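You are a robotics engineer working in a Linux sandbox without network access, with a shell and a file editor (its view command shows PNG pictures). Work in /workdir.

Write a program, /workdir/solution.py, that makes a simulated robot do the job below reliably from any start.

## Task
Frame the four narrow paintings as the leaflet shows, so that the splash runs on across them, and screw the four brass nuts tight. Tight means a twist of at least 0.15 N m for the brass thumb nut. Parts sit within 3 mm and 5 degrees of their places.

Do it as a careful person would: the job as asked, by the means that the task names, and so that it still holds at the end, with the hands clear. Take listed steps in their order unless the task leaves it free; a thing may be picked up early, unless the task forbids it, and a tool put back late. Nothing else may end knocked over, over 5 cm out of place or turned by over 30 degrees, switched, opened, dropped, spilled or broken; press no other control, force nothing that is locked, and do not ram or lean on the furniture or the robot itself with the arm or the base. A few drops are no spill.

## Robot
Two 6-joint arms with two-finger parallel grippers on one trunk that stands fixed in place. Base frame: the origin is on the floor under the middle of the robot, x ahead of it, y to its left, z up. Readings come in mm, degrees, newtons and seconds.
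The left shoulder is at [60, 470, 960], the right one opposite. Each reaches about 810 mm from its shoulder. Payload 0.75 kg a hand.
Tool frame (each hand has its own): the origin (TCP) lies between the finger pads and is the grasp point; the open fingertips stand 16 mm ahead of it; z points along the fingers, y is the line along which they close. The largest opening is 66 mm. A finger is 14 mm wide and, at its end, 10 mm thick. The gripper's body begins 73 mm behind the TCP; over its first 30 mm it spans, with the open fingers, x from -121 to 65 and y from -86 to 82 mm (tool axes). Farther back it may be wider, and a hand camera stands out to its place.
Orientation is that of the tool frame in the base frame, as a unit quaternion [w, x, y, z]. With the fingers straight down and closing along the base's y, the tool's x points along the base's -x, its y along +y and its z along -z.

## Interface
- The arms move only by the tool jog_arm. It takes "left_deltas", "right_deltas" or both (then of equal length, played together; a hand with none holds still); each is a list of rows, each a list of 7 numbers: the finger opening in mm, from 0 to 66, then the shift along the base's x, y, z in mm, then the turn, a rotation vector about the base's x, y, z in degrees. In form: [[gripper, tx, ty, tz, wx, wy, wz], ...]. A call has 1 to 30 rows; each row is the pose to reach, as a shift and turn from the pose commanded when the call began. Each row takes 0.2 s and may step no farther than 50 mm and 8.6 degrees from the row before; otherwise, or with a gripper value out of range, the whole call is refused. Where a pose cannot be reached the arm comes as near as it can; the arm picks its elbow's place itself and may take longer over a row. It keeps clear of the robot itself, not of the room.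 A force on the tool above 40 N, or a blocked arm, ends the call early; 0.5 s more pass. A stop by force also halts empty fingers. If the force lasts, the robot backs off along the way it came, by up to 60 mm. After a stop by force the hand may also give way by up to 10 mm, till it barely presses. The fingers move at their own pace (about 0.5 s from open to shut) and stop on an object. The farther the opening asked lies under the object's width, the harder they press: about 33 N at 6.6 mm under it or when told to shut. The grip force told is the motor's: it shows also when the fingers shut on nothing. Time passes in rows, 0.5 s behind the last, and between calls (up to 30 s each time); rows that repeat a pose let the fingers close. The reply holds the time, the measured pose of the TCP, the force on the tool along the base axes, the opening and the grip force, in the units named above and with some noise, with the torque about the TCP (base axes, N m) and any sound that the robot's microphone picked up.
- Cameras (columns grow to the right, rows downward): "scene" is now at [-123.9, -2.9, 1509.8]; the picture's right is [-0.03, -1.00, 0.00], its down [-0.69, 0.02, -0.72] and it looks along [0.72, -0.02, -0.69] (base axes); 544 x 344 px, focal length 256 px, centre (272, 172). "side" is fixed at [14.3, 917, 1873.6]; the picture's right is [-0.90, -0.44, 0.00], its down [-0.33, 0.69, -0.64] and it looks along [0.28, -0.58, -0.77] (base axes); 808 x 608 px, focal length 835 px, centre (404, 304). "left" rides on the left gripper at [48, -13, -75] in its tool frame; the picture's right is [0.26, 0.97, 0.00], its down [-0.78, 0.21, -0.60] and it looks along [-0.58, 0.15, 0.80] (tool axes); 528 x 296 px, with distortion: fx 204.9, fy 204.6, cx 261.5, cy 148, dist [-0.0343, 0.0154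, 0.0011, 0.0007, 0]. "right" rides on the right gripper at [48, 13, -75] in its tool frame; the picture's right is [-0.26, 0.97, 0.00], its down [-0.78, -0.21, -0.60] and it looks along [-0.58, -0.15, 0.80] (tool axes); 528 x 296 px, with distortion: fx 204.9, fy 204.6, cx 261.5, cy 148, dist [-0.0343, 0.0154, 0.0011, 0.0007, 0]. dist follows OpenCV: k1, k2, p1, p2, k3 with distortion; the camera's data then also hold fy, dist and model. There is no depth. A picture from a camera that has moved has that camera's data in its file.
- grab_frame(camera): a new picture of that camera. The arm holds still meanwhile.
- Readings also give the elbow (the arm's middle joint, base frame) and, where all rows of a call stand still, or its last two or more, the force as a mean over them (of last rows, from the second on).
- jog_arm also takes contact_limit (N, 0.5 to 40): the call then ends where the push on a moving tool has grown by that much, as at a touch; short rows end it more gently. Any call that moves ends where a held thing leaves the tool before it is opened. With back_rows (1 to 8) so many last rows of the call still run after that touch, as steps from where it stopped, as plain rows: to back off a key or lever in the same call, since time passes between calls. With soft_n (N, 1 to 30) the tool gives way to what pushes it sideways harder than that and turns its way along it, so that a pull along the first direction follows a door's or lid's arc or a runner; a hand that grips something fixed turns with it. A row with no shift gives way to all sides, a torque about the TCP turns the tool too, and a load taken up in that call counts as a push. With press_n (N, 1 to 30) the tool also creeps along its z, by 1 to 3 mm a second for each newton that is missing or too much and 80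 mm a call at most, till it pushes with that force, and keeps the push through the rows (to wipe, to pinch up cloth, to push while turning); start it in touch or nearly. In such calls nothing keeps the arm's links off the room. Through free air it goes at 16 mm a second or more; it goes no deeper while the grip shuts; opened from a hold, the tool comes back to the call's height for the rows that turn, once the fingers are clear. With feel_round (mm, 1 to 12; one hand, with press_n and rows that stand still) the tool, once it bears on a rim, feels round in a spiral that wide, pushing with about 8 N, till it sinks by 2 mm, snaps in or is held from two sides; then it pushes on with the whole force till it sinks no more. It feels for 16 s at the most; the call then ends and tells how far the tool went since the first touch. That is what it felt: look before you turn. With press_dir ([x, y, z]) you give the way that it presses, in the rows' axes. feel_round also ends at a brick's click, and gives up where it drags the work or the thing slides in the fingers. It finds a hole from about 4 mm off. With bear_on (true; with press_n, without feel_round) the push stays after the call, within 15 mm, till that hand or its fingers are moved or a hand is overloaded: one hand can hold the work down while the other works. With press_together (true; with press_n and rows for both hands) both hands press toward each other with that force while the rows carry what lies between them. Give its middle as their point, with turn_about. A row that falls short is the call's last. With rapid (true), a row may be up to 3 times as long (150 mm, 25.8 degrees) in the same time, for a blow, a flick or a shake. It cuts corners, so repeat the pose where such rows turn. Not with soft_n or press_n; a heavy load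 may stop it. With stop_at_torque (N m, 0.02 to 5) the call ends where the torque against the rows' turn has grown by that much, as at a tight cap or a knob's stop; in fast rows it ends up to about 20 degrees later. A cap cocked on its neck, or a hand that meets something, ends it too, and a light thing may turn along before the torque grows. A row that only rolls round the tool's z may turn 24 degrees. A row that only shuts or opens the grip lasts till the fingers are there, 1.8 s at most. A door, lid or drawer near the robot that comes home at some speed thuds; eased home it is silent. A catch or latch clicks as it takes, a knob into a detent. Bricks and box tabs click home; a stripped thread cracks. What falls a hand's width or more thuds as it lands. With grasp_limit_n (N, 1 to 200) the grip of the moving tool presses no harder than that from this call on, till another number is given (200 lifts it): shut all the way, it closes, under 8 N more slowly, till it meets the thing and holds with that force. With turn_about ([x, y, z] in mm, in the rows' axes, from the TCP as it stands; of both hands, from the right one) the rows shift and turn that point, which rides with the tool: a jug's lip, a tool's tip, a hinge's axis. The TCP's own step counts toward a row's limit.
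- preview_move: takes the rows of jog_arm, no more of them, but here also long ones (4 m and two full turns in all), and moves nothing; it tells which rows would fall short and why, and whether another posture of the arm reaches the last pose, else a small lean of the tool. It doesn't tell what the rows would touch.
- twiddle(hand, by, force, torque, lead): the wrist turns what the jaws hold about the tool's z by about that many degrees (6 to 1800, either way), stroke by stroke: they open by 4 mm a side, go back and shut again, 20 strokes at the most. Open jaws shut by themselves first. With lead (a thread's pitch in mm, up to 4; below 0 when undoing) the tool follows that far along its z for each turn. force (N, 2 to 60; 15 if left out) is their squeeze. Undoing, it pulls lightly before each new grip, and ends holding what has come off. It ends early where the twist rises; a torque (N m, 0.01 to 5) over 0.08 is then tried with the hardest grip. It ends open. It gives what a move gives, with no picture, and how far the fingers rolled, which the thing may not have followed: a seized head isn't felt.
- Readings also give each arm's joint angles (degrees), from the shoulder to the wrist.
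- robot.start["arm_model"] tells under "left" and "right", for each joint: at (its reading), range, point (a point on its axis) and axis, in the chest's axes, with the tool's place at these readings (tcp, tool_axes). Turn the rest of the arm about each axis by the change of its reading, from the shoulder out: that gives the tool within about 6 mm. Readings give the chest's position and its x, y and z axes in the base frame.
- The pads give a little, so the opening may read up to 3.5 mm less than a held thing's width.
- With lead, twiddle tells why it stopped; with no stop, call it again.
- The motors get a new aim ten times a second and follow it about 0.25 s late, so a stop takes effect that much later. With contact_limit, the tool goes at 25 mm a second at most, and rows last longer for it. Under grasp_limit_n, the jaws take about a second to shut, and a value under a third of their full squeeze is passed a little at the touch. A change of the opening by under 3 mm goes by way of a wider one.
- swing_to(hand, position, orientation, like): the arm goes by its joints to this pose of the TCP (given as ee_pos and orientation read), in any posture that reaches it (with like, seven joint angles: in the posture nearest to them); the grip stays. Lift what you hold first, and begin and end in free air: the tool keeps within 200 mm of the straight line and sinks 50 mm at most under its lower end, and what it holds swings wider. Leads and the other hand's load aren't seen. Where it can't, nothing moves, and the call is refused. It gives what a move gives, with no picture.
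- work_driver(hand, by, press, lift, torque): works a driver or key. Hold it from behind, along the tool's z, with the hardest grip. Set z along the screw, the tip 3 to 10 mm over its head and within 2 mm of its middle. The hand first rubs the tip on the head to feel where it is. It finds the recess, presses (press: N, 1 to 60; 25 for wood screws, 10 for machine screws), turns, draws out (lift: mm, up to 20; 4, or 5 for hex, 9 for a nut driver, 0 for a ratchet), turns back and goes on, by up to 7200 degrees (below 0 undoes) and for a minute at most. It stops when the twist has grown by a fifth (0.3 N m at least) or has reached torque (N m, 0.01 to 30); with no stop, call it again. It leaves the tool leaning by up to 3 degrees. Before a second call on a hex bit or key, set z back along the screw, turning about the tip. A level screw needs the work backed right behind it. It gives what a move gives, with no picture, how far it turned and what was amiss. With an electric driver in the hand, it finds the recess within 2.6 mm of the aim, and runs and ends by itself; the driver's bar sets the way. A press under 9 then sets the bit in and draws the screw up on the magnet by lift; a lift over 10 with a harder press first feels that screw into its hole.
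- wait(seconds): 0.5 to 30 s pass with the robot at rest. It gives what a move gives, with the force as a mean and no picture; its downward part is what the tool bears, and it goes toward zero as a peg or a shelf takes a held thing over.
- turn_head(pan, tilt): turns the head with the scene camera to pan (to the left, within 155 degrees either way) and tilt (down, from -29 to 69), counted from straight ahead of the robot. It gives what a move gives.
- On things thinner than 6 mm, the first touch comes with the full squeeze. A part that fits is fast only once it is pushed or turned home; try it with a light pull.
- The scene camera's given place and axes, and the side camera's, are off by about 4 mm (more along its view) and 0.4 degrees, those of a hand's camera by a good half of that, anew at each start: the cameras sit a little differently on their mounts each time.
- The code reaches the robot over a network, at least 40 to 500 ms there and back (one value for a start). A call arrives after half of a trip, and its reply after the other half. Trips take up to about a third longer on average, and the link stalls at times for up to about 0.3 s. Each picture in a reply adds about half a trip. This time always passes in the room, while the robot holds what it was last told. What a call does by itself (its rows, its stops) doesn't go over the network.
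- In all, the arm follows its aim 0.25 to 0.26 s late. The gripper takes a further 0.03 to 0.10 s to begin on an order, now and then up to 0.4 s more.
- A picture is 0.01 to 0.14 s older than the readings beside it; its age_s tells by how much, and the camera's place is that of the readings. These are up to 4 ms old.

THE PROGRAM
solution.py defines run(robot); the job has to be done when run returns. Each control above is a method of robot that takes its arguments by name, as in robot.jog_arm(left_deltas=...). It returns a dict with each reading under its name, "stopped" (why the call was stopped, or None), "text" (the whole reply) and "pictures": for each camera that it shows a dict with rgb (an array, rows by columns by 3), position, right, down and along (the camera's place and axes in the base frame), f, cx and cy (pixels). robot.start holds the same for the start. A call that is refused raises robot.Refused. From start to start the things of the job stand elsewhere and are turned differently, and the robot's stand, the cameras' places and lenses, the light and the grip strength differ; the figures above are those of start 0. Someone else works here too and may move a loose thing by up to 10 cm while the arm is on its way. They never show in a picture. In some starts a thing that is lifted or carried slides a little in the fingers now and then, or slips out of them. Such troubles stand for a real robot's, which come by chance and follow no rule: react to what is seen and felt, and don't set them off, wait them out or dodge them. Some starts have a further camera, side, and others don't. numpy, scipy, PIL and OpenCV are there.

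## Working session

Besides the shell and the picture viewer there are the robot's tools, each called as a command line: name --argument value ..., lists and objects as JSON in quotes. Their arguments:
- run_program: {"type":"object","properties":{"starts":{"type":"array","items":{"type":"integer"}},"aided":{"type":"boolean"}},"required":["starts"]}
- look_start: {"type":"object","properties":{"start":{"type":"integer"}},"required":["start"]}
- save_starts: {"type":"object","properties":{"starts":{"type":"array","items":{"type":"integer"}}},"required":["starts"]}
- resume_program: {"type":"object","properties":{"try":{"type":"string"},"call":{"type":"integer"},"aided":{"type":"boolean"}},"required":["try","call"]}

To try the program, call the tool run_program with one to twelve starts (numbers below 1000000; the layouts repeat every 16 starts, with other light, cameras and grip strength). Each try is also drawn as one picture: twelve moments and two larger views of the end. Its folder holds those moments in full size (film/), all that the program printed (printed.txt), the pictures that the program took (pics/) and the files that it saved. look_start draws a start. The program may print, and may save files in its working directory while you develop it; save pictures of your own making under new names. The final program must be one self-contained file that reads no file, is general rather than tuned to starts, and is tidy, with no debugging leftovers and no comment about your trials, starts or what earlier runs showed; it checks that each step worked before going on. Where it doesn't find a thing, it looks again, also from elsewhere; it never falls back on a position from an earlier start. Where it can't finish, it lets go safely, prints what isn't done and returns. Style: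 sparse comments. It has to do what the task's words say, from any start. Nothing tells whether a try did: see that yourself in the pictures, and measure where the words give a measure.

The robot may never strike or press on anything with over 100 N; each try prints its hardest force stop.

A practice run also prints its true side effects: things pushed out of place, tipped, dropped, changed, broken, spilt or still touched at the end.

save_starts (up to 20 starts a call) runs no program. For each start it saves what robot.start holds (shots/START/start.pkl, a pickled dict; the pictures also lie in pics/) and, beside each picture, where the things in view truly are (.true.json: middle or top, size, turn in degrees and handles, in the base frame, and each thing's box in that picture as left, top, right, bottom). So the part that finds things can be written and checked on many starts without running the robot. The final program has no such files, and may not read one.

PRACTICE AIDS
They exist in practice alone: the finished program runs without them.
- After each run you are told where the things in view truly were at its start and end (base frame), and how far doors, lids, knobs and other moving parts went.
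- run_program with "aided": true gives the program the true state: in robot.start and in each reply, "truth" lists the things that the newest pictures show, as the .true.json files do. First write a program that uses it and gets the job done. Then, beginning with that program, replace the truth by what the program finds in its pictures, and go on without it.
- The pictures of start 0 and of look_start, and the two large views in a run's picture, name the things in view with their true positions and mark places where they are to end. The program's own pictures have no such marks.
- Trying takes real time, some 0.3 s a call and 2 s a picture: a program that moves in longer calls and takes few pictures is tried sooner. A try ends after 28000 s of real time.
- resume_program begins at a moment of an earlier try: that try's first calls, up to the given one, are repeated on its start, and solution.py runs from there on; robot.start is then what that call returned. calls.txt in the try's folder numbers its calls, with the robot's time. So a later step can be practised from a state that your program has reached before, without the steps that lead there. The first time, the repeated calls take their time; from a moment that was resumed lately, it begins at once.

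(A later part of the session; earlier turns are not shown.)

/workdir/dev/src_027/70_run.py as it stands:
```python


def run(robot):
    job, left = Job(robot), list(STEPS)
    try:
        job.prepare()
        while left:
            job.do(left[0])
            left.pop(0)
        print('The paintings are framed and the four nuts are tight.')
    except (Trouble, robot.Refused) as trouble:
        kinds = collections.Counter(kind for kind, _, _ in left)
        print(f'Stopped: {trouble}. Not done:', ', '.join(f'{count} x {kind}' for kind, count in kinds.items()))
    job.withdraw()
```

```bash
cd /workdir; cat dev/src/50_plan.py
```

```text
# ---------------------------------------------------------------- planning

@dataclass
class Hold:
    """How a part may be held."""
    depth: float  # how deep the fingertips go
    offsets: tuple  # where along the part, the best place first
    spares: tuple  # places that only serve to set it down elsewhere
    roll: float  # by how much the fingers may be rolled against it
    turns: tuple  # turns of the part that leave it the same


HOLDS = {
    'block': Hold(11, (27, 0, -15), (50,), 12, (0, 180)),
    'painting': Hold(12, (37, 15, -10), (58,), 10, (0,)),
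    'long rail': Hold(12, (114,), (80, 45, 10), 15, (0, 180)),
    'short rail': Hold(12, (68,), (40, 10), 15, (0, 180)),
    'nut': Hold(13, (0,), (), 12, range(0, 360, 15)),
    'fallen block': Hold(12, (0, 27, 50), (), 10, (0,)),
    'fallen long rail': Hold(12, (10, 45, 80, 114), (), 10, (0,)),
    'fallen short rail': Hold(12, (10, 40, 68), (), 10, (0,)),
    'fallen nut': Hold(17, (0,), (), 24, (0,)),
    'upturned block': Hold(11, (0, 27, 50), (), 12, (0, 180)),
    'upturned long rail': Hold(12, (10, 45, 80, 114), (), 15, (0, 180)),
    'upturned short rail': Hold(12, (10, 40, 68), (), 15, (0, 180)),
    'upturned nut': Hold(13, (0,), (), 12, range(0, 360, 15)),
}
PITCHES = (0, 10, 20, 28, 35, 42, -10, -20, -28)
PASSING = flat(420, 0, 910, 90)  # where a part goes from hand to hand


def tilts(part):
    """The turns, with their costs, that take a part past its balance so that it tips onto its next side."""
    if part.kind == part.name:
        return [((0, 0, 0), 0)]
    if part.name == 'nut':
        return [((0, -70, 0), 0), ((0, -58, 0), 12)]
    return [((-47, 0, 0), 0)] * bool(part.shape.width < part.shape.height)


@functools.cache
def grasps(kind):
    """Poses of the tool in the part's frame, their costs, and which of them are spare ones."""
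    hold, rows = HOLDS[kind], []
    for yaw, offset, pitch in itertools.product((0, 180)[:1 + (len(hold.turns) == 1)], hold.offsets + hold.spares, PITCHES):
        tip = SHAPES[kind].height - hold.depth + 5 * abs(np.sin(np.radians(pitch)))
        middle = 0 if kind == 'nut' and not pitch else 3.6
        tool = flat(0, 0, tip, yaw) @ DOWN @ pose((offset, 0, 0), (0, -pitch, 0)) @ pose((-middle, 0, -15.7))
        rows.append((tool, abs(offset - hold.offsets[0]) / 30, offset in hold.spares))
    return tuple(map(np.array, zip(*rows)))


def rolled(kind, roll):
    """The pose in which a part ends, in its own frame, when rolled fingers shut on it."""
    if kind == 'fallen nut':
        middle, rise = SHAPES[kind].height / 2, 0
    else:
        middle = SHAPES[kind].height - HOLDS[kind].depth / 2
        rise = SHAPES[kind].width / 2 * abs(np.sin(np.radians(roll)))
    return pose((0, 0, middle + rise), (roll, 0, 0)) @ pose((0, 0, -middle))


def hand_points(opening, tips=1):
    """Points on the fingers, whose tips count as so thick, and on the gripper's body, in the tool's frame."""
    fingers = [(3.6 + a * (5 + 0.23 * d), side * (opening / 2 + b * max(tips, 1 + 0.41 * d)), 15.7 - d)
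               for d in (0, 8, 18, 30, 45, 60) for a in (-1, 1) for b in (0, 1) for side in (-1, 1)]
    body = [(x, side * np.interp(x, (-121, -35, 35, 65, 75), (25, 86, 86, 25, 0)), -73)
            for x in (-121, -78, -35, 0, 35, 50, 65, 75) for side in (-1, 1)]
    return np.array(fingers + body)


@dataclass
class Move:
    """One part to be carried: the grasp, and the part's poses as it is taken and as it is left."""
    part: Part
    arm: Arm
    grasp: np.ndarray
    turn: float
    roll: float
    goal: np.ndarray
    cost: float
    final: bool = False
    origin: tuple = None  # the part's state and pose before, while it can be laid back

    @property
    def shove(self):
        """How the opened fingers go to push a tilted part over."""
        return 32 * unit(self.goal[:3, 2] * (1, 1, 0)) * (tilt_of(self.goal) > 40 and self.part.name != 'nut')

    @property
    def taking(self):
        """The tool's pose on the part where that lies now."""
        return self.part.pose @ flat(0, 0, 0, self.turn) @ rolled(self.part.kind, self.roll) @ self.grasp

    def carried(self, T):
        """The tool's pose T, pitched so that a rail's far end may droop without touching anything."""
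        if 'rail' not in self.part.kind:
            return T
        far = -self.grasp[0, :3] * np.sign(self.grasp[0, 0])
        pitch = 10 - np.degrees(np.arcsin(T[2, :3] @ far))
        return raised(T @ pose(turn=(0, -pitch, 0)), 0.7 * max(pitch, 0))


def lookout(arm, part, tool):
    """A pose, turned like the tool's, with the hand's camera above the part's near end."""
    T = flat(*part.pose[:3, 3], yaw_of(tool @ DOWN)) @ DOWN
    T = T @ pose((max(part.shape.length / 2 - 15, 25), 0, -part.shape.height))
    leans = (leaning(arm, T, lean) @ pose((0, 0, -105)) for lean in range(0, 31, 5))
    return arm.within_reach(min(leans, key=lambda T: max(arm.stretch(T), REACH - 5)))


class Planner:
    """Finds the way of one part to its seat: directly, or by a place where it is taken anew."""

    def __init__(self, arms, bench, board, part, solids, whim):
        self.arms, self.bench, self.board, self.part, self.kind = arms, bench, board, part, part.kind
        self.solids = solids
        self.whims = whim * np.random.default_rng(whim).random(len(grasps(self.kind)[0]))

    def room(self, tools, opening, tips=8):
        """The least distance of the hand from anything else, for each of the tool poses."""
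        slim, points = ((hand_points(opening, t) @ tools[:, :3, :3].swapaxes(1, 2) + tools[:, None, :3, 3]).reshape(-1, 3)
                        for t in (1, tips))
        body = np.tile(hand_points(opening)[:, 2] < -70, len(tools))
        room = np.minimum(slim[:, 2] - self.bench.height(slim) + np.where(body, -1, 3), self.bench.clearance(slim) - 15)
        for shape, T in self.solids:
            near = np.linalg.norm(points - T[:3, 3], axis=1) < np.hypot(shape.length, shape.width) / 2 + 50
            room[near] = np.minimum(room[near], distance_to(shape.boxes, apply(inv(T), points[near])) - 15 * body[near])
        return room.reshape(len(tools), -1).min(1)

    def efforts(self, arm, T, taking):
        """For each grasp the least cost of having the part at T, and the turn and roll for that."""
        hold = HOLDS[self.kind]
        rolls = hold.roll * np.array([0, 0.5, -0.5, 1, -1] if taking else [0])
        ways = np.array(list(itertools.product(hold.turns if tilt_of(T) < 40 else (0,), rolls)))
        poses = np.array([T @ flat(0, 0, 0, turn) @ rolled(self.kind, roll) @ grasps(self.kind)[0] for turn, roll in ways])
        pitch, roll = (np.degrees(np.arcsin(np.clip(-poses[..., 2, n], -1, 1))) for n in (0, 1))
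        costs = ((1.5 if self.kind == 'nut' else 0.5) * ((pitch / 20) ** 2 + (pitch / 35) ** 8) + abs(roll) / 10
                 + abs(ways[:, 1:]) / 4 + 6 * ramp(arm.stretch(poses), 555, REACH) ** 2 + (arm.joints(poses)[..., 5] / 170) ** 2)
        able = arm.reaches(poses) & (arm.stretch(poses) < REACH - 2) & (pitch > -31) & (pitch < 46) & (poses[..., 2, 2] < 0)
        costs[~able] = np.inf
        if able.any():
            room = self.room(poses[able], SHAPES[self.kind].width + 4)
            wedged = taking and self.room(poses[able], SHAPES[self.kind].width, tips=1) > -1
            costs[able] += np.where(room > 0.5, 2 * ramp(room, 8 if taking else 6, 0), np.where(wedged, 16 - room, np.inf))
        return costs.min(0), ways[costs.argmin(0)]

    def carry(self, arm, start, goal, final):
        """The cheapest move from the start's efforts to the goal, or None."""
        tools, costs, spare = grasps(self.kind)
        (taking, ways), (leaving, turns) = start, self.efforts(arm, goal, False)
        costs = np.where(spare & final, np.inf, costs + self.whims + taking + leaving)
        best = costs.argmin()
        if np.isfinite(costs[best]):
            return Move(self.part, arm, tools[best], *ways[best], goal @ flat(0, 0, 0, turns[best, 0]), costs[best], final)

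    def direct(self, start, seat):
        moves = [self.carry(arm, self.efforts(arm, start, True), seat, True) for arm in self.arms]
        return min(filter(None, moves), key=lambda move: move.cost, default=None)

    def resting(self, T):
        """T at the height at which the part would lie firmly there, or None."""
        plan = plan_points(self.kind) * (1.6 if self.kind == 'nut' else 1)
        points = apply(T, plan)
        ground, inside = self.bench.height(points), self.bench.inside_mat(points)
        near, under = np.where(inside > -5, MAT_TOP, ground) * 1.0, np.where(inside > 4, ground, TABLE_TOP) * 1.0
        for shape, X in self.solids:
            for box in shape.boxes:
                outside = distance_to(box[None, :, :2], apply(inv(X), points)[:, :2])
                near[outside < 8] = np.maximum(near[outside < 8], X[2, 3] + box[1, 2])
                under[outside < -2] = np.maximum(under[outside < -2], X[2, 3] + box[1, 2])
        bearing = plan[under > near.max() - 1.5, :2] / (SHAPES[self.kind].length, SHAPES[self.kind].width)
        corners = all((bearing * corner > 0.2).all(1).any() for corner in itertools.product((-1, 1), repeat=2))
        if len(bearing) == len(plan) if self.kind == 'nut' else corners:
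            return flat(*T[:2, 3], near.max(), yaw_of(T))

    def stages(self):
        """Places on the board that both arms reach, the nearest first."""
        yaws = {'nut': [0], 'painting': [0, 90, 180, 270]}.get(self.kind, [0, 90])
        places = [self.board @ flat(x, y, 0, yaw) for x, y, yaw in grid(span(75, 15), span(130, 6.5), yaws)]
        return sorted(places, key=lambda T: max(np.linalg.norm((T[:3, 3] - arm.shoulder)[:2]) for arm in self.arms))

    def by_stage(self, seat, places):
        starts = [(arm, self.efforts(arm, self.part.pose, True)) for arm in self.arms]
        starts = [(arm, start) for arm, start in starts if np.isfinite(start[0]).any()]
        found = []
        for T in itertools.islice(filter(lambda T: T is not None, map(self.resting, places)), 40 * bool(starts)):
            moves = [move for arm, start in starts if (move := self.carry(arm, start, T, False))]
            onward = moves and self.direct(T, seat)
            if onward:
                found.append(min(moves, key=lambda move: move.cost))
                found[-1].cost += onward.cost + 8
            if len(found) == 6:
                break
        return min(found, key=lambda move: move.cost, default=None)

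    def is_free(self, T):
        """Whether the part has flat ground at T, with room to tip over."""
        points = apply(T, plan_points(self.kind))
        inside = self.bench.inside_mat(points)
        return (inside.min() > 0 and np.median(inside) > 30 and self.bench.clearance(points).min() > 60
                and all(distance_to(shape.boxes, apply(inv(X), points)).min() > 30 for shape, X in self.solids))

    def tipping(self):
        """The move to a free place on the mat, where a fallen or upturned part is tipped onto its next side."""
        middle, moves = pose((0, 0, SHAPES[self.kind].height / 2)), []
        places = self.bench.ground(self.bench.mat + [[40], [-30]], 30)
        for arm in self.arms:
            start = self.efforts(arm, self.part.pose, True)
            handy = sorted(places, key=lambda place: np.linalg.norm(place[:2] - (420, 330 * arm.sign)))[:220]
            free = filter(self.is_free, (flat(*place, yaw) for place in handy for yaw in range(0, 360, 30)))
            for T in itertools.islice(free, 400 * np.isfinite(start[0]).any()):
                nearer = [((0, 0, 0), 40)] * bool(np.linalg.norm((T - self.part.pose)[:2, 3]) > 100)
                for turn, cost in tilts(self.part) + nearer:
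                    goal = T @ middle @ pose(turn=turn) @ inv(middle)
                    goal = raised(goal, T[2, 3] - apply(goal, SHAPES[self.kind].corners)[:, 2].min())
                    move = self.carry(arm, start, goal, False)
                    if move and self.room(raised(moved(move.goal @ move.grasp, move.shove), 2)[None], 30)[0] > 0:
                        move.cost += cost
                        moves.append(move)
                if sum(move.arm is arm and move.cost < 12 for move in moves) > 9:
                    break
        return min(moves, key=lambda move: move.cost, default=None)

    def sharing(self, arm):
        """A planner for one arm, which has only the nearer end of a part that goes from hand to hand."""
        planner, length = copy.copy(self), self.part.shape.length
        barrier = Shape((cuboid(length, 60, -15, 35, -arm.sign * length / 4), None))
        planner.arms, planner.solids = [arm], self.solids + [(barrier, PASSING)]
        return planner

    def righting(self):
        """The next move of a part that does not lie right; one too wide to be tipped goes from hand to hand."""
        moves = [self.sharing(arm).carry(arm, self.efforts(arm, self.part.pose, True), PASSING, False)
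                 for arm in self.arms if not tilts(self.part)]
        return min(filter(None, moves), key=lambda move: move.cost, default=None) or self.tipping()
```

```bash
cd /workdir; cat dev/src/60_job.py dev/src/70_run.py
```

```text
# ---------------------------------------------------------------- the job

STUD_TIP, NUT_ON_STUD, FIRST_TURN, STROKE = 9, 6, 32, 326
ASIDE = [(0, 0), (0, 0), (2, 0), (-2, 0), (0, 2), (0, -2)]
NUT_GRASP = flat(0, 0, 5 + 15.7) @ DOWN


@dataclass
class Joint:
    """How a part goes onto its pegs, block or studs."""
    entry: float  # how far above its seat it first meets them
    reach: float  # from its middle to where it meets them
    lead: float  # how much lower the near end goes in
    home: float  # how far above its seat it may be let go
    slack: float  # and how much more where it sticks

    @property
    def ends(self):
        return np.array([(-self.reach, 0, 0), (self.reach, 0, 0)])

    def lifted(self, heights):
        """The part's pose in its seat with its ends at these heights."""
        return pose((0, 0, np.mean(heights)), (0, np.degrees((heights[0] - heights[1]) / (2 * self.reach)), 0))

    @property
    def perches(self):
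        return [self.lifted(self.entry * np.array(ends)) for ends in ((1, 1), (1, 0), (0, 1))]


JOINTS = {'block': Joint(11, 40, 0, 2.5, 1.5), 'painting': Joint(12, 65, 0, 3, 1.5),
          'long rail': Joint(33, 144.5, 11, 3, 5), 'short rail': Joint(21, 97, 11, 3, 5)}


class Job:
    def __init__(self, robot):
        self.robot = robot
        self.arms = [Arm(robot, side) for side in ('left', 'right')]
        self.board = flat(450, 0, MAT_TOP)
        self.bench = Bench(self.board)
        self.parts = []
        self.tints = {}
        self.move = None
        self.setbacks = 0

    # ------------------------------------------------------------ looking

    def sorted_colours(self, view, camera):
        seen = view.mat_tint(self.bench.ground(self.bench.mat))
        self.tints[camera] = max(self.tints.get(camera, (1, (0.14, 0.17))), seen, key=lambda t: t[0])
        view.sort_colours(self.tints[camera][1], self.bench.ground(self.bench.area))
        return view

    def look(self, arm, margin=4):
        return self.sorted_colours(arm.look(margin), arm.side)

    def overview(self):
        for arm in self.arms:
            self.park(arm)
        return self.sorted_colours(View(self.robot.grab_frame(camera='scene')['pictures']['scene']), 'scene')

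    def find_frame(self, view):
        """Finds the board, with all that is mounted on it, anywhere in the head's picture."""
        if any('rail' in part.kind and part.state == 'mounted' for part in self.parts):
            view.colours['dark'] = np.maximum(view.colours['dark'], view.colours['rail'])
        places = grid(np.arange(300, 620, 15), span(300, 15), [MAT_TOP], np.arange(-90, 90, 10))
        best = places[rate(view, 'board', places, 18).argmax()]
        place, score = climb(functools.partial(rate, view, 'board', margin=7), best, [(6, 4), (3, 2), (1.5, 1)])
        found = best_fit(self.fit_frame(view, flat(*place) @ pose((x, 0, 0)), 5, (2, 2)) for x in (0, -7, -14, 7))
        note('frame', place.round(), '%.2f' % score, found.pose[:3, 3].round(), 'm%.2f' % found.match)
        if score < 0.3 or found.match < 0.4:
            raise Trouble('the backboard was not found')
        self.shift_board(found.pose)

    def calibrate(self, arm):
        calibration, count, arm.error = Calibration(arm, self.board), 0, np.zeros(len(DOUBT))
        arm.move(flat(400, 430 * arm.sign, 900, -60 * arm.sign) @ DOWN)
        calibration.add_fingers(self.look(arm, margin=None))
        for yaw, lean, distance in SIGHTINGS:
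            target = apply(self.board, (0, 40 * arm.sign, 0))
            T = sighting(arm, target, yaw * arm.sign, (lean[0] * arm.sign, lean[1]), distance)
            if arm.reaches(T):
                arm.move(T)
                count += calibration.add_board(self.look(arm), first=not count)
        if count < 4 or calibration.spread > 2:
            raise Trouble(f'the {arm.side} arm could not be calibrated')
        arm.move(arm.rest)

    def prepare(self):
        """Finds the board, calibrates both arms against it and finds the parts."""
        for arm in self.arms:
            arm.swing(arm.rest)
        for pan, tilt in ((0, 50), (12, 46), (-12, 54), (0, 42)):
            self.robot.turn_head(pan=pan, tilt=tilt)
            try:
                self.find_frame(self.overview())
                self.bench = Bench(self.board)
                for arm in self.arms:
                    self.calibrate(arm)
                return self.survey()
            except Trouble as trouble:
                note('TROUBLE', trouble)
                reason = trouble
        raise reason

    def survey(self):
        self.parts = self.bench.detect(self.overview(), self.board)

    def others(self, part):
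        return [other for other in self.parts if other is not part and other.state != 'lost']

    def solids(self, part):
        return [(BOARD, self.board)] + [(other.shape, other.pose) for other in self.others(part)]

    def shift_board(self, T):
        T = flat(*T[:2, 3], MAT_TOP, yaw_of(T))
        for part in self.parts:
            if part.state in ('staged', 'mounted'):
                part.pose = T @ inv(self.board) @ part.pose
        self.board = T

    def fit_frame(self, view, guess, doubt, radii=(6, 4, 2, 2)):
        members = [(BOARD, np.eye(4))] + [(p.on_board, inv(self.board) @ p.pose) for p in self.parts if p.state == 'mounted']
        hiding = [(p.shape, p.pose) for p in self.others(None) if p.state != 'mounted']
        return fit(view, members, guess, [doubt, doubt, 1, 0.25, 0.25, 0.3 * doubt], radii, hiding)

    def track_board(self, view):
        """Fits the board with all that is mounted on it; gives its pose as this view has it."""
        for reach, turn in ((6, 2), (18, 4)):
            offsets = sorted(grid(span(reach, 6), span(reach, 6), span(turn, turn)), key=np.linalg.norm)
            found = best_fit(self.fit_frame(view, self.board @ flat(x, y, 0, yaw), 2) for x, y, yaw in offsets)
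            if found.match > 0.8 and found.ends > 0.65:
                break
        if found.match < 0.7 or found.merit < 0.65:
            raise FrameMoved('the frame is not where it was')
        self.shift_board(found.pose)
        return found.pose

    def candidates(self, part, view, area):
        """Places that look like the part, leaving out known parts that look alike."""
        outlines = lambda colour: [apply(p.pose, p.shape.corners) for p in self.others(part) if p.shape.colours[0] == colour]
        view = view.without(outlines(part.shape.colours[0]) * (part.panel is None), 1)
        if part.name == 'nut':
            brass, painted = view.colours['brass'], view.without(outlines('canvas'), 1).free < view.free
            view.colours = {'brass': np.where(painted, 0.4 * brass + 0.6 * view.colours['shaded brass'], brass)}
        kinds = [part.name] + ['fallen block'] * (part.name == 'block' and part.state == 'lost')
        offers = [offer for kind in kinds for offer in self.bench.candidates(view, kind, part.panel, area, self.solids(part))]
        afar = lambda T: ramp(np.linalg.norm((T - part.pose)[:2, 3]), 100, 400)
        places = [T for _, T in sorted(offers, key=lambda offer: 0.2 * afar(offer[1]) - offer[0])]
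        return [T for n, T in enumerate(places) if all(np.linalg.norm((T - U)[:2, 3]) > 8 for U in places[:n])]

    def locate(self, part, view):
        """Finds the part in a hand's picture, near where it was thought to be."""
        if part.state == 'staged' and part.name != 'nut' and self.confirm(part, view, least=0.8):
            return True
        for radius in (25, 120):
            for T in self.candidates(part, view, part.pose[:2, 3] + [[-radius], [radius]])[:3]:
                if self.confirm(part, view, self.bench.lies(view, part.name, T, self.solids(part))):
                    return True
        return False

    def is_other(self, part, view, found):
        """Whether the fit has caught a known part of the same kind, another panel, or something of another colour."""
        shape, nut = SHAPES[found.kind], part.name == 'nut'
        core = apply(found.pose, grid(np.linspace(-0.4, 0.4, 17) * shape.length, [0], [shape.height / 2]))
        for other in self.others(part):
            within = lambda points: np.mean(distance_to(other.shape.boxes, apply(inv(other.pose), points)) < 2 + 9 * nut)
            stacked = other.state != 'mounted' and part.panel is None and within(core - (0, 0, shape.height)) > 0.7
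            if other.name == part.name and (within(core) > 0.4 or stacked):
                return True
        if part.panel is not None:
            return panel_misfit(view, found.pose).argmin() != 2 * part.panel
        if nut:
            shaded = view.read(view.colours['shaded brass'], view.project(core[8] + grid(*[span(6, 3)] * 3)))
            return plan_distance('board', self.board, core[8:9])[0] < -25 and shaded.mean() < 0.15
        top = core + shape.height / 2 * found.pose[:3, 2]
        seen = view.sees(top)
        return view.read(view.colours[shape.colours[0]], view.project(top)) @ seen < 0.5 * (seen.sum() + 1)

    def confirm(self, part, view, guesses=None, least=0.6):
        """Fits the part's edges, starting from each guess (kind, pose); tells whether it is there."""
        solids, nut = self.solids(part), part.name == 'nut'
        guesses = guesses or (self.bench.lies(view, 'nut', levelled(part.pose), solids) if nut else [(part.kind, part.pose)])
        rivals = [guess for guess in guesses if guess[0] != part.kind]
        found = self.bench.best_lie(view, [guess for guess in guesses if guess[0] == part.kind] or guesses, solids)
        hollow = hollowness(view, found.pose @ pose((0, 0, 16))) if found.kind == 'nut' else 0
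        note('first', found.kind, 'm%.2f e%.2f h%.2f' % (found.match, found.ends, hollow))
        if rivals and (found.match < least or part.state != 'loose' and (found.merit < 0.9 or hollow > 0.2)):
            rival = self.bench.best_lie(view, rivals, solids)
            note('rival', rival.kind, 'm%.2f e%.2f' % (rival.match, rival.ends))
            if rival.merit > found.merit + 0.09 and (rival.merit > 0.8 or found.match < least):
                found = rival
        middle = apply(found.pose, [(0, 0, SHAPES[found.kind].height / 2)])
        note('seen', found.kind, middle[0].round(), 'y%.0f t%.0f m%.2f e%.2f' % (yaw_of(found.pose), tilt_of(found.pose), found.match, found.ends))
        if found.match < least or found.ends < 0.5 or found.seen < 30 or self.is_other(part, view, found):
            return False
        if part.name in HOLES:
            self.tell_way_up(part, view, found)
        part.kind, part.pose = found.kind, found.pose
        if nut:
            part.pose = flat(*middle[0] - (0, 0, part.shape.height / 2), yaw_of(found.pose))
            if (edge := self.edge_under(part)) and abs(rise := edge - 2.5 - part.pose[2, 3]) < 10:
                part.pose = moved(part.pose, rise * (view.eye - middle[0]) / (view.eye - middle[0])[2])
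        return True

    def tell_way_up(self, part, view, found):
        """Corrects the fit of a block or nut by whether the face that shows has the underside's holes."""
        T, height = found.pose @ SHAPES[found.kind].upright, SHAPES[part.name].height
        facing = T[:3, 2] @ unit(view.eye - T[:3, 3])
        spots = [T @ pose((x, 0, height * (facing > 0))) for x in HOLES[part.name]]
        hollows = [hollowness(view, spot) for spot in spots if abs(facing) > 0.25 and view.sees(spot[:3, 3])]
        note('face %.2f' % facing, np.round(hollows, 2))
        if hollows and (min(hollows) > 0.28 or min(hollows) < 0.16 and abs(facing) > 0.5):
            reverse = (min(hollows) > 0.28) == (facing > 0)
        else:
            reverse = T[:3, 2] @ (part.pose @ part.shape.upright)[:3, 2] < -0.5
        if reverse and 'fallen' in found.kind:
            found.pose = found.pose @ flat(0, 0, 0, 180)
        elif reverse:
            found.kind = 'upturned ' + part.name if found.kind == part.name else part.name

    def inspect(self, part, move=None):
        """Looks at the part from close by; it is lost if it is not there."""
        arm = move.arm if move else self.arms[int(part.pose[1, 3] < 0)]
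        toward = unit(part.pose[:3, 3] - arm.shoulder) @ part.pose[:3, 0]
        arm.grip = 66
        self.travel(arm, lookout(arm, part, move.taking if move else levelled(part.pose) @ flat(0, 0, 0, 180 * (toward < 0)) @ DOWN))
        view = self.look(arm)
        if not self.locate(part, view):
            self.miss(part)
            return False
        for other in self.others(part):
            if other.state == 'loose' and other.name != 'nut' and apart(part.kind, part.pose, other.kind, other.pose) < 30:
                self.confirm(other, view, least=0.75)
        return True

    def wide_views(self, near):
        """Pictures of the bench from the head, and then from the hands, beginning near the given point."""
        yield self.overview()
        targets = apply(self.bench.origin, grid((-40, 130, 290), (-480, -160, 160, 480), [MAT_TOP]))
        for target in sorted(targets, key=lambda target: np.linalg.norm(target - near)):
            arm = self.arms[int(target[1] < 0)]
            arm.grip = 66
            self.travel(arm, sighting(arm, target, 0, (0, 0), 330))
            yield self.look(arm)

    def miss(self, part):
        part.state = 'lost'
        part.misses += (part.pose[:2, 3],)

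    def leads(self, part):
        """Places that look like a lost part from afar and were not tried yet; gold paint may mislead, so it comes last."""
        paintings = [p.pose for p in self.others(part) if p.kind == 'painting' and part.name in ('nut', 'block')]
        painted = lambda T: any(plan_distance('painting', U, T[None, :3, 3])[0] < 8 for U in paintings)
        fresh = lambda T: all(np.linalg.norm(T[:2, 3] - miss) > 20 for miss in part.misses)
        later = []
        for view in self.wide_views(part.pose[:3, 3]):
            view.cover([self.bench.leaflet] * bool(view.eye[2] > 1300), 0)
            places = self.candidates(part, view, self.bench.area)
            later += [T for T in places if painted(T) and fresh(T)][:2]
            yield from itertools.islice((T for T in places if fresh(T) and not painted(T)), 3)
        yield from filter(fresh, later)

    def search(self, part):
        """Looks for a lost part from close by: where it was last, then wherever something looks like it."""
        last, misses = levelled(part.pose), part.misses
        part.kind, part.pose = part.name, last
        found = not misses and self.inspect(part)
        part.misses = misses
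        for T in () if found else self.leads(part):
            part.kind, part.pose = part.name, T
            note('try', part.kind, T[:3, 3].round())
            if found := self.inspect(part):
                break
            part.pose = last
        if found:
            part.state = 'staged'
            return
        part.misses = ()
        for other in self.others(part):
< truncated lines 280-438 >
...       return view, self.track_board(view) if plan_distance('board', np.eye(4), seat[None, :3, 3])[0] < 0 else self.board

    def put(self, move):
        """Sets the held part on its seat or stage and lets go; tells whether it lies on its seat."""
        arm, part = move.arm, move.part
        seat = inv(self.board) @ move.goal
        if not move.final:
            goal = self.hover(move, seat, 30)[1] @ seat
            arm.move(raised(goal, 4) @ move.grasp)
            arm.move(raised(goal, -2) @ move.grasp, step=8)
        elif part.kind == 'nut':
            self.hang(move, seat)
            seat = raised(seat, NUT_ON_STUD)
        else:
            self.insert(move, seat)
        part.pose, part.state = self.board @ seat, 'staged'
        if tilt_of(part.pose) > 40:
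            part.kind = part.next_kind
            part.pose = moved(levelled(part.pose), 18 * unit(part.pose[:3, 2] * (1, 1, 0)))
            part.pose[2, 3] = self.bench.height(part.pose[None, :3, 3])[0]
        self.release(arm, move.shove)
        return move.final and (part.kind == 'nut' or self.check_seat(arm, part))

    def insert(self, move, seat):
        """Lowers the held part step by step; where it sticks, the wrist feels about.

        A rail goes in near end first. Till then its far end is skewed off its stud, on which it would jam.
        """
        arm, part, joint = move.arm, move.part, JOINTS[move.part.kind]
        board = self.hover(move, seat, joint.entry + 30)[1]
        tilt, entered, skew = np.array([0, joint.lead]), joint.entry - (5.5 if joint.lead else 3.5), 0

        def at(heights, aside=(0, 0)):
            shift = flat(aside[0], aside[1] + skew / 2, 0, np.degrees(skew / (2 * joint.reach)))
            return board @ seat @ shift @ joint.lifted(heights) @ move.grasp

        def watch():
            """The ends of the part, from their places in the seat."""
            nonlocal board
            view = self.look(arm)
            self.find_held(move, view)
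            found = best_fit((self.fit_frame(view, board @ pose((x, y, 0)), 1)
                              for x, y in ((0, 0), (4, 0), (-4, 0), (0, 4), (0, -4))), 0.75, 0.5)
            board = found.pose if found.match > 0.75 else board
            self.shift_board(board)
            note('>', ' '.join('%.1f' % v for v in np.delete(apply(inv(board @ seat) @ part.pose, joint.ends) - joint.ends, 3)), 'm%.2f' % found.match)
            return apply(inv(board @ seat) @ part.pose, joint.ends) - joint.ends

        for _ in range(3):
            arm.move(at(joint.entry + 4 + tilt))
            if abs(watch()[:, :2]).max() < 3.5:
                break
        heights, stuck, astray = joint.entry + 3 + tilt, 0, False
        if joint.lead:
            skew = 6.5 * np.sign(seat[:3, 1] @ seat[:3, 3])
            arm.move(at(heights))
        arm.settle(at(heights), apply(inv(move.grasp), joint.ends[:1]), 0.7)
        for _ in range(24):
            seeking = heights[0] > entered
            if (skew or astray) and not seeking:
                skew, stuck, goal = 0, 0, np.array([max(heights[0], joint.entry - 14), joint.entry + 3])
                arm.move(at(goal))
            elif stuck:
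                high = (heights > heights.max() - 3) | seeking
                start = min(heights[0], joint.entry + 1) + 2.5 + tilt if seeking else heights + 2.5 * high
                goal, aside = np.minimum(start - 7.5 * high, heights), np.array(ASIDE[stuck - 1]) * seeking
                goal = goal[0] + tilt if seeking else goal
                on_stud = not seeking and heights[1] > entered
                arm.move(at(start, aside))
                arm.feel(at(start, aside), at(goal, aside), 0.5 if on_stud and joint.lead else 2,
                         0 if seeking and joint.lead else min(1, 45 * (1 + stuck * on_stud) / joint.reach))
            else:
                goal = heights[0] - 10 + tilt if seeking else np.minimum(heights, max(heights.max() - 11, -2))
                goal = np.maximum(goal, joint.home - 5)
                arm.move(at(goal), step=4)
            note('w' if stuck else 'd')
            _, across, heights = watch().T
            astray = joint.lead and abs(across[1]) > 6 and heights[1] < entered
            if not astray and heights.max() < joint.home + joint.slack * min(stuck, 1):
                return
            lag = heights - goal
            stuck = stuck + 1 if (lag[0] if seeking else lag.max()) > 3 + (not stuck) else 0
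            if stuck > len(ASIDE):
                break
        if joint.lead and heights.min() < entered:
            move.origin = None
        raise Trouble(f'a {part.kind} does not go in')

    # ------------------------------------------------------------ the nuts

    def hang(self, move, seat):
        """Sets the held nut on its stud and starts the thread. It sinks lower there than beside the stud's middle."""
        arm = move.arm
        at = lambda height, aside=0: raised(goal, height) @ move.grasp @ pose((0, aside, 0))
        height = lambda: (inv(goal) @ arm.tool @ inv(move.grasp))[2, 3]
        for attempt in range(2):
            view, board = self.hover(move, seat, 50 + 5 * attempt)
            stud = find_stud(view, board @ seat)
            goal = board @ seat if stud is None else stud
            note('stud', 'none' if stud is None else gap(board @ seat, goal)[:2].round(1))
            arm.move(at(STUD_TIP + 6, 6))
            arm.move(at(STUD_TIP - 7, 6), step=4)
            rim, ray = height(), view.eye - goal[:3, 3]
            goal = moved(goal, np.clip(rim - STUD_TIP, -4, 4) * ray / ray[2] * (1, 1, 0))
            goal = moved(goal, 2 * unit(ray * (1, 1, 0)) * (0, 0, 0, 1, 0, -1)[(2 * self.setbacks + attempt) % 6])
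            arm.move(at(rim + 4, 6), at(rim + 4))
            arm.settle(at(rim + 3), apply(inv(move.grasp), np.zeros((1, 3))), 0.6)
            arm.move(at(rim - 7), step=4)
            note('rim %.1f down %.1f' % (rim, rim - height()))
            if height() > rim - 2.5:
                arm.move(at(rim + 1.5))
                arm.feel(at(rim + 1.5), at(rim - 7), 2, 0)
                note('felt %.1f' % (rim - height()))
            if self.starts_thread(move):
                return
        raise Trouble('a nut does not go onto its stud')

    def starts_thread(self, move):
        """Turns the held nut a little and tries it with a light pull: if it is fast, it stays with the frame."""
        arm = move.arm
        nut = levelled(arm.tool @ inv(move.grasp))
        way = [nut @ flat(0, 0, -4, -turn) @ inv(nut) @ arm.tool for turn in np.linspace(0, FIRST_TURN, 9)]
        arm.follow([np.clip(arm.joints(T), *JOINT_RANGE) for T in way], pressing=True)
        low, before = arm.tool, self.look(arm)
        arm.move(raised(low, 9), step=4)
        note('pull %.1f' % (arm.tool - low)[2, 3])
        if (arm.tool - low)[2, 3] > 3.5:
            before.cover([apply(nut, move.part.shape.corners)], 8)
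            points = apply(nut, grid(span(50, 2), span(50, 2), [-NUT_ON_STUD]))
            if not comes_along(points[plan_distance('board', self.board, points) < 4], before, self.look(arm)):
                return False
        arm.move(low, step=4)
        return True

    def plumb(self, seat):
        """The arm for turning the nut at this seat, and how far it is from reaching it with ease."""
        lack = lambda arm: arm.stretch(self.board @ seat @ NUT_GRASP) - 576
        arm = min(self.arms, key=lack)
        return arm, lack(arm)

    def bring_in_reach(self, seat):
        """Pushes the frame round from the other side till the seat is in reach from straight above."""
        if self.plumb(seat)[1] < 0:
            return
        side = -np.sign(seat[1, 3])
        arm = self.arms[int(side < 0)]
        at = lambda out: self.board @ flat(80, side * (162 + out), 28, -90 * side) @ DOWN
        arm.grip = 4
        self.travel(arm, raised(at(12), 45))
        arm.move(at(12))
        for _ in range(10):
            depth = min(self.plumb(seat)[1] + 2, 7)
            arm.move(at(-depth - 6), step=4)
            view, guess = self.look(arm), self.board @ flat(0, -0.65 * depth * side, 0, -0.25 * depth * side)
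            found = best_fit((self.fit_frame(view, guess @ pose((0, y, 0)), 2) for y in (0, -4, 4, -8, 8)), 0.8, 0)
            self.shift_board(found.pose if found.match > 0.6 else guess)
            note('pushed', self.board[:2, 3].round(), '%.1f lack %.1f' % (yaw_of(self.board), self.plumb(seat)[1]))
            if self.plumb(seat)[1] < -2 or found.match <= 0.6:
                break
        arm.move(at(8), raised(at(8), 40))
        arm.grip = 66
        self.travel(arm, sighting(arm, apply(self.board, (0, 70 * side, 30)), 0, (0, 0), 260))
        self.track_board(self.look(arm))
        if self.plumb(seat)[1] > 8:
            raise Trouble('a stud is out of reach')

    def screw(self, nut, seat):
        """Turns the nut down in long strokes, till a slow turn meets more than the twist that is asked for."""
        arm = self.plumb(seat)[0]
        back = STROKE / 2 * arm.sign
        grasp = NUT_GRASP @ flat(0, 0, 0, arm.sign * (arm.joints(self.board @ seat @ NUT_GRASP)[5] - back))
        arm.grip = 40
        self.travel(arm, raised(self.board @ seat, 45) @ grasp)
        tool = self.track_board(self.look(arm)) @ seat @ grasp

        def turn(to, step, twist):
            """One stroke; tells whether the twist ended it."""
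            arm.roll(back, 23, openings=(29, 0))
            if abs(arm.opening - 20) > 2.5:
                raise Trouble('a nut was not gripped well')
            free = arm.roll(to, step, stop_at_torque=twist)
            nut.turns += abs(arm.q[5] - back) / 360
            return not free

        def spin():
            return any(turn(-back, 20, 0.1) for _ in range(9))

        def test(twist):
            return turn(back - 40 * arm.sign, 2, twist)

        def astride(action, *args):
            arm.move(raised(tool, 20), tool)
            arm.settle(tool, np.zeros((1, 3)), 0.7)
            resisted = action(*args)
            self.release(arm)
            arm.swing(raised(arm.tool, 5))
            arm.grip = 40
            return resisted

        for twist in (0.22, 0.19, 0.17, 0.155):
            if astride(spin) and nut.turns > 4 and astride(test, twist):
                nut.pose = self.board @ seat
                return
        raise Trouble('a nut did not get tight')

    # ------------------------------------------------------------ step by step

    def recover(self, part, seat):
        """Finds a lost part; one that slipped over its seat may have fallen into it."""
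        if np.linalg.norm((part.pose - self.board @ seat)[:2, 3]) < 15 and part.kind == part.name:
            part.pose, part.state = raised(self.board @ seat, NUT_ON_STUD * (part.kind == 'nut')), 'staged'
            rivals = JOINTS[part.kind].perches if part.kind in JOINTS else ()
            seated = self.check_seat(self.arms[int(part.pose[1, 3] < 0)], part, rivals)
            part.state = 'mounted' if seated else 'lost'
        if part.state == 'lost':
            self.search(part)

    def place(self, kind, seat, panel):
        """Brings a part to the seat, unless one is there."""
        parts = [part for part in self.parts if (part.name, part.panel) == (kind, panel)]
        for _ in range(7):
            for part in parts:
                if part.state == 'lost':
                    self.recover(part, seat)
                if part.state == 'mounted' and np.linalg.norm((part.pose - self.board @ seat)[:2, 3]) < 9:
                    return part
            ready = [p for p in parts if p.state == 'staged'] or [p for p in parts if p.state == 'loose']
            if not ready:
                raise Trouble(f'a {kind} was not found')
            self.fetch(ready, seat)
            if self.move.goal[2, 3] == PASSING[2, 3]:
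                self.pass_over(self.move)
            move = self.move
            if self.put(move):
                move.part.state = 'mounted'
        raise Trouble(f'a {kind} does not stay in its place')

    def mount(self, kind, seat, panel):
        """Does a step. A painting that was mounted before is looked at anew, since it is easily knocked askew."""
        for part in self.parts:
            if part.kind == 'painting' and (part.panel, part.state) == (panel, 'mounted'):
                part.state = 'lost'
        if kind != 'nut':
            return self.place(kind, seat, panel)
        self.bring_in_reach(seat)
        nut = self.place(kind, seat, panel)
        try:
            self.screw(nut, seat)
        except Trouble:
            arm = self.plumb(seat)[0]
            self.release(arm)
            if not self.check_seat(arm, nut):
                nut.state = 'lost'
            raise

    def let_go(self, lay_back):
        move = self.move
        if move and move.origin and lay_back and move.arm.opening > move.part.shape.width - 5:
            state, T = move.origin
            self.travel(move.arm, move.carried(raised(T, 25) @ move.grasp))
            self.find_held(move, self.look(move.arm))
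            tips = apply(move.grasp, hand_points(move.part.shape.width))[:, 2].min()
            move.arm.move(*(raised(T, max(-2, 2 - tips) + height) @ move.grasp for height in (10, 0)), step=6)
            move.part.pose, move.part.state = T, state
        elif move:
            move.part.pose, move.part.state = move.arm.tool @ inv(move.grasp), 'lost'
        for arm in self.arms:
            if np.linalg.norm((arm.tool - arm.rest)[:3, 3]) > 30:
                self.release(arm)
                self.park(arm)
                arm.swing(arm.rest)

    def withdraw(self):
        """Lays a held part back where it was taken, and takes the hands away."""
        for attempt in range(5):
            try:
                return self.let_go(lay_back=attempt < 2)
            except (Trouble, self.robot.Refused) as trouble:
                note('TROUBLE in withdraw', trouble)
                continue

    def do(self, step):
        trouble = None
        for self.setbacks in range(10):
            try:
                if isinstance(trouble, FrameMoved):
                    self.find_frame(self.overview())
                return self.mount(*step)
            except (Trouble, self.robot.Refused) as error:
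                note('TROUBLE', error)
                trouble = error
                self.withdraw()
        raise trouble
def run(robot):
    job, left = Job(robot), set(ORDER)
    try:
        job.prepare()
        for number in ORDER:
            left.add(number)
            job.do(STEPS[number])
            left.remove(number)
        print('The paintings are framed and the four nuts are tight.')
    except (Trouble, robot.Refused) as trouble:
        kinds = collections.Counter(STEPS[number][0] for number in sorted(left))
        print(f'Stopped: {trouble}. Not done:', ', '.join(f'{count} x {kind}' for kind, count in kinds.items()))
    job.withdraw()
```

```bash
cd /workdir; sed -n 270,442p dev/src/60_job.py
```

```text
            part.kind, part.pose = part.name, T
            note('try', part.kind, T[:3, 3].round())
            if found := self.inspect(part):
                break
            part.pose = last
        if found:
            part.state = 'staged'
            return
        part.misses = ()
        for other in self.others(part):
            if other.state == 'loose' and other.shape.colours[0] == part.shape.colours[0]:
                self.inspect(other)

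    def find_held(self, move, view):
        """Corrects the grasp by what the hand's camera sees of the held part."""
        part, arm = move.part, move.arm
        if arm.opening < part.shape.width - 5:
            raise Trouble(f'a {part.name} slipped from the fingers')
        pinch = pose(apply(move.grasp, (3.6, 0, 10)))
        guess, sigma = arm.tool @ inv(move.grasp) @ pinch, [3, 0.3, 2, 1, 3, 0.5]
        slides = [(0, 0, 0), (-5, 0, 0), (5, 0, 0), (0, -5, 0), (0, 0, 4), (0, 0, -4), (-10, 0, 0), (10, 0, 0),
                  (-17, 0, 0), (17, 0, 0), (0, 0, 10), (0, 0, 16), (0, 0, 22), (10, 0, 10), (25, 0, 6)]
        fits = (fit(view, [(part.shape, inv(pinch))], guess @ pose((x, 0, z), (0, pitch, 0)), sigma, (10, 6, 4, 2, 2))
                for x, z, pitch in slides[:4 if part.name == 'nut' else None])
        found = best_fit(fits, 0.93, 0.85, lambda T: 0.003 * abs(gap(guess, T)) @ (2, 0, 2, 0, 1, 0))
        if found.match > 0.6:
            move.grasp = pinch @ inv(found.pose) @ arm.tool
        part.pose = arm.tool @ inv(move.grasp)

    def check_seat(self, arm, part, rivals=()):
        """Looks whether the part lies in its seat rather than shifted as in one of the rivals, if need be twice."""
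        above = lookout(arm, part, arm.tool)
        for T in (above, arm.within_reach(raised(above @ pose((-25, 0, 0), (0, 0, np.sign(arm.q[5]) * arm.sign * 40)), 25))):
            self.travel(arm, T)
            view, seat = self.look(arm), inv(self.board) @ part.pose
            goal = self.track_board(view) @ seat
            if part.kind == 'nut':
                return find_stud(view, raised(goal, RAIL_TOP - seat[2, 3])) is None
            found, *shifted = (fit(view, [(part.on_board, np.eye(4))], goal @ shift, [1.2, 1.2, 0.8, 0.4, 0.3, 0.6],
                                   others=self.solids(part)) for shift in (np.eye(4), *rivals))
            note('put', gap(goal, found.pose).round(1), 'm%.2f' % found.match, '%.2f' % found.merit, ['%.2f' % f.merit for f in shifted])
            if any(rival.merit > found.merit + 0.03 for rival in shifted):
                return False
            if found.match > 0.78 and np.linalg.norm(gap(goal, found.pose)[:2]) < 3.5:
                return True
        return False

    # ------------------------------------------------------------ moving

    def travel(self, arm, goal):
        """Up, across above everything, and down to the goal."""
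        for other in self.arms:
            if other is not arm and goal is not arm.rest:
                self.park(other)
        top = max(apply(T, shape.corners)[:, 2].max() for shape, T in self.solids(self.move and self.move.part))
        top += 25 * any(part.state == 'lost' and not self.move for part in self.parts)
        height = top + 14 + (self.move.grasp[2, 3] if self.move else 25)
        ends = [raised(T, max(0, height - T[2, 3])) for T in (arm.tool, goal)]
        limit = self.bench.origin[0, 3] + 170
        across = np.linalg.norm((ends[0] - ends[1])[:2, 3]) > 60
        inside = [moved(T, (limit - T[0, 3], 0, 0)) for T in ends if across and T[0, 3] > limit + 30]
        way = [self.move.carried(T) if self.move and across else T for T in (ends[0], *inside, ends[1])]
        stops = [arm.within_reach(T) for T in (ends[0], *way)] + [goal]
        stops = [B for A, B in zip([arm.tool] + stops, stops) if not np.allclose(A, B, atol=1e-3)]
        if stops:
            arm.move(*stops)

    def park(self, arm):
        if np.linalg.norm((arm.tool - arm.rest)[:3, 3]) > 30:
            self.travel(arm, arm.rest)

    def planner(self, part):
        return Planner(self.arms, self.bench, self.board, part, self.solids(part), max(0, self.setbacks - 1))

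    def plan(self, parts, seat, seen=()):
        """The best move of any of the parts, or None; those that were seen from close by are preferred."""
        seat, parts = self.board @ seat, sorted(parts, key=lambda part: part not in seen)
        amiss = [part for part in parts if part.kind != part.name or self.edge_under(part)]
        upright = [self.planner(part) for part in parts if part not in amiss]
        moves = [move for p in upright if (move := p.direct(p.part.pose, seat))]
        if not moves or min(move.cost for move in moves) > 11:
            moves += itertools.islice(filter(None, (p.by_stage(seat, p.stages()) for p in upright)), 1)
        moves = moves or [move for part in amiss if (move := self.planner(part).righting())]
        return min(moves, key=lambda move: move.cost - 2 * (move.part in seen), default=None)

    def edge_under(self, part):
        """The height of the edge on which a nut leans, if any; such a nut has to be set down and taken anew."""
        rim, core = (self.bench.height(apply(part.pose, lathe([(radius, 0)])), self.solids(part)) for radius in (11, 4))
        return rim.max() if part.kind == 'nut' and rim.max() > core.min() + 2 else None

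    def choose(self, parts, seat):
        """Looks at the parts from close by, till the best move is that of a part which was seen so."""
        seen = []
        while not (move := self.plan(parts, seat, seen)) or move.part not in seen:
            if len(seen) == len(parts):
                self.miss(seen[-1])
                raise Trouble(f'no {parts[0].name} can be reached')
            seen.append(move.part if move else next(part for part in parts if part not in seen))
            if not self.inspect(seen[-1], move):
                raise Trouble(f'a {parts[0].name} is not where it was')
        return move

    def fetch(self, parts, seat):
        """Picks up one of the parts."""
        for _ in range(3):
            move = self.choose(parts, seat)
            arm, part, planner = move.arm, move.part, self.planner(move.part)
            openings = [min(66, part.shape.width + extra) for extra in (18, 13, 8, 5)]
            arm.grip = max(openings, key=lambda opening: min(planner.room(move.taking[None], opening)[0], 2.5))
            self.travel(arm, raised(move.taking, 32))
            kind, before = part.kind, part.pose
            if self.confirm(part, self.look(arm)) and part.kind == kind and np.linalg.norm(gap(before, part.pose)[3:]) < 12:
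                break
            parts = [part]
        else:
            part.state = 'lost'
            raise Trouble(f'a {part.name} could not be made out')
        self.grip(move)

    def grip(self, move):
        arm, part = move.arm, move.part
        arm.move(raised(move.taking, 20), move.taking)
        for lower in (2, 4):
            if (arm.tool - move.taking)[2, 3] > 2.2 and arm.reply[arm.side + '_contact_force'][2] < 12:
                arm.move(raised(move.taking, -lower))
        arm.set_grip(0)
        slip = gap(move.taking, arm.tool)
        note('grip %.1f' % arm.opening, slip[:3].round(1))
        if not -4.5 < arm.opening - part.shape.width < 1.5 or (arm.tool - move.taking)[2, 3] > 5:
            part.state = 'lost'
            raise Trouble(f'a {part.name} was not gripped well')
        move.grasp = move.grasp @ pose(slip[:3] * (1, 0, 1), slip[3:] * (0, 1, 0))
        move.origin = (part.state, arm.tool @ inv(move.grasp))
        part.state, part.turns, part.misses, self.move = 'held', 0, (), move

    def pass_over(self, move):
        """Turns the held part a quarter turn in the air and takes it with the other hand."""
        giver, part, taker = move.arm, move.part, self.arms[move.arm.side == 'left']
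        middle = raised(PASSING, part.shape.height / 2)
        roll = lambda angle: middle @ pose(turn=(-angle, 0, 0)) @ inv(middle)
        anew = Part(part.next_kind, roll(90) @ PASSING @ part.shape.upright @ inv(SHAPES[part.next_kind].upright))
        onward = Planner(self.arms, self.bench, self.board, anew, self.solids(part), 0).sharing(taker).tipping()
        if not onward:
            raise Trouble(f'there is no room to set a {part.name} down')
        self.travel(giver, move.goal @ move.grasp)
        self.find_held(move, self.look(giver))
        giver.move(*(roll(angle) @ move.goal @ move.grasp for angle in range(0, 91, 30)))
        taker.grip = 50
        taker.move(raised(onward.taking, 50))
        self.grip(onward)
        onward.part, onward.origin, part.kind = part, ('staged', onward.goal), anew.kind
        giver.set_grip(50)
        giver.move(giver.tool @ pose((0, 0, -45)), giver.rest)

    def release(self, arm, aside=(0, 0, 0)):
        """Opens the fingers a little and lifts them; going aside first, they push a tipped part over."""
        self.move = None
        arm.set_grip(min(66, max(arm.grip, arm.opening + (3.2 if np.any(aside) else 5))))
        if np.any(aside):
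            arm.move(raised(moved(arm.tool, aside), -2), step=6)
        arm.move(arm.within_reach(raised(arm.tool, 21)))
        arm.grip = 66

    def hover(self, move, seat, height):
        """Takes the held part over the seat and looks; gives the picture and the board's pose in it."""
        self.travel(move.arm, move.arm.within_reach(move.carried(raised(self.board @ seat, height) @ move.grasp)))
        view = self.look(move.arm)
        self.find_held(move, view)
        return view, self.track_board(view) if plan_distance('board', np.eye(4), seat[None, :3, 3])[0] < 0 else self.board

    def put(self, move):
        """Sets the held part on its seat or stage and lets go; tells whether it lies on its seat."""
        arm, part = move.arm, move.part
```

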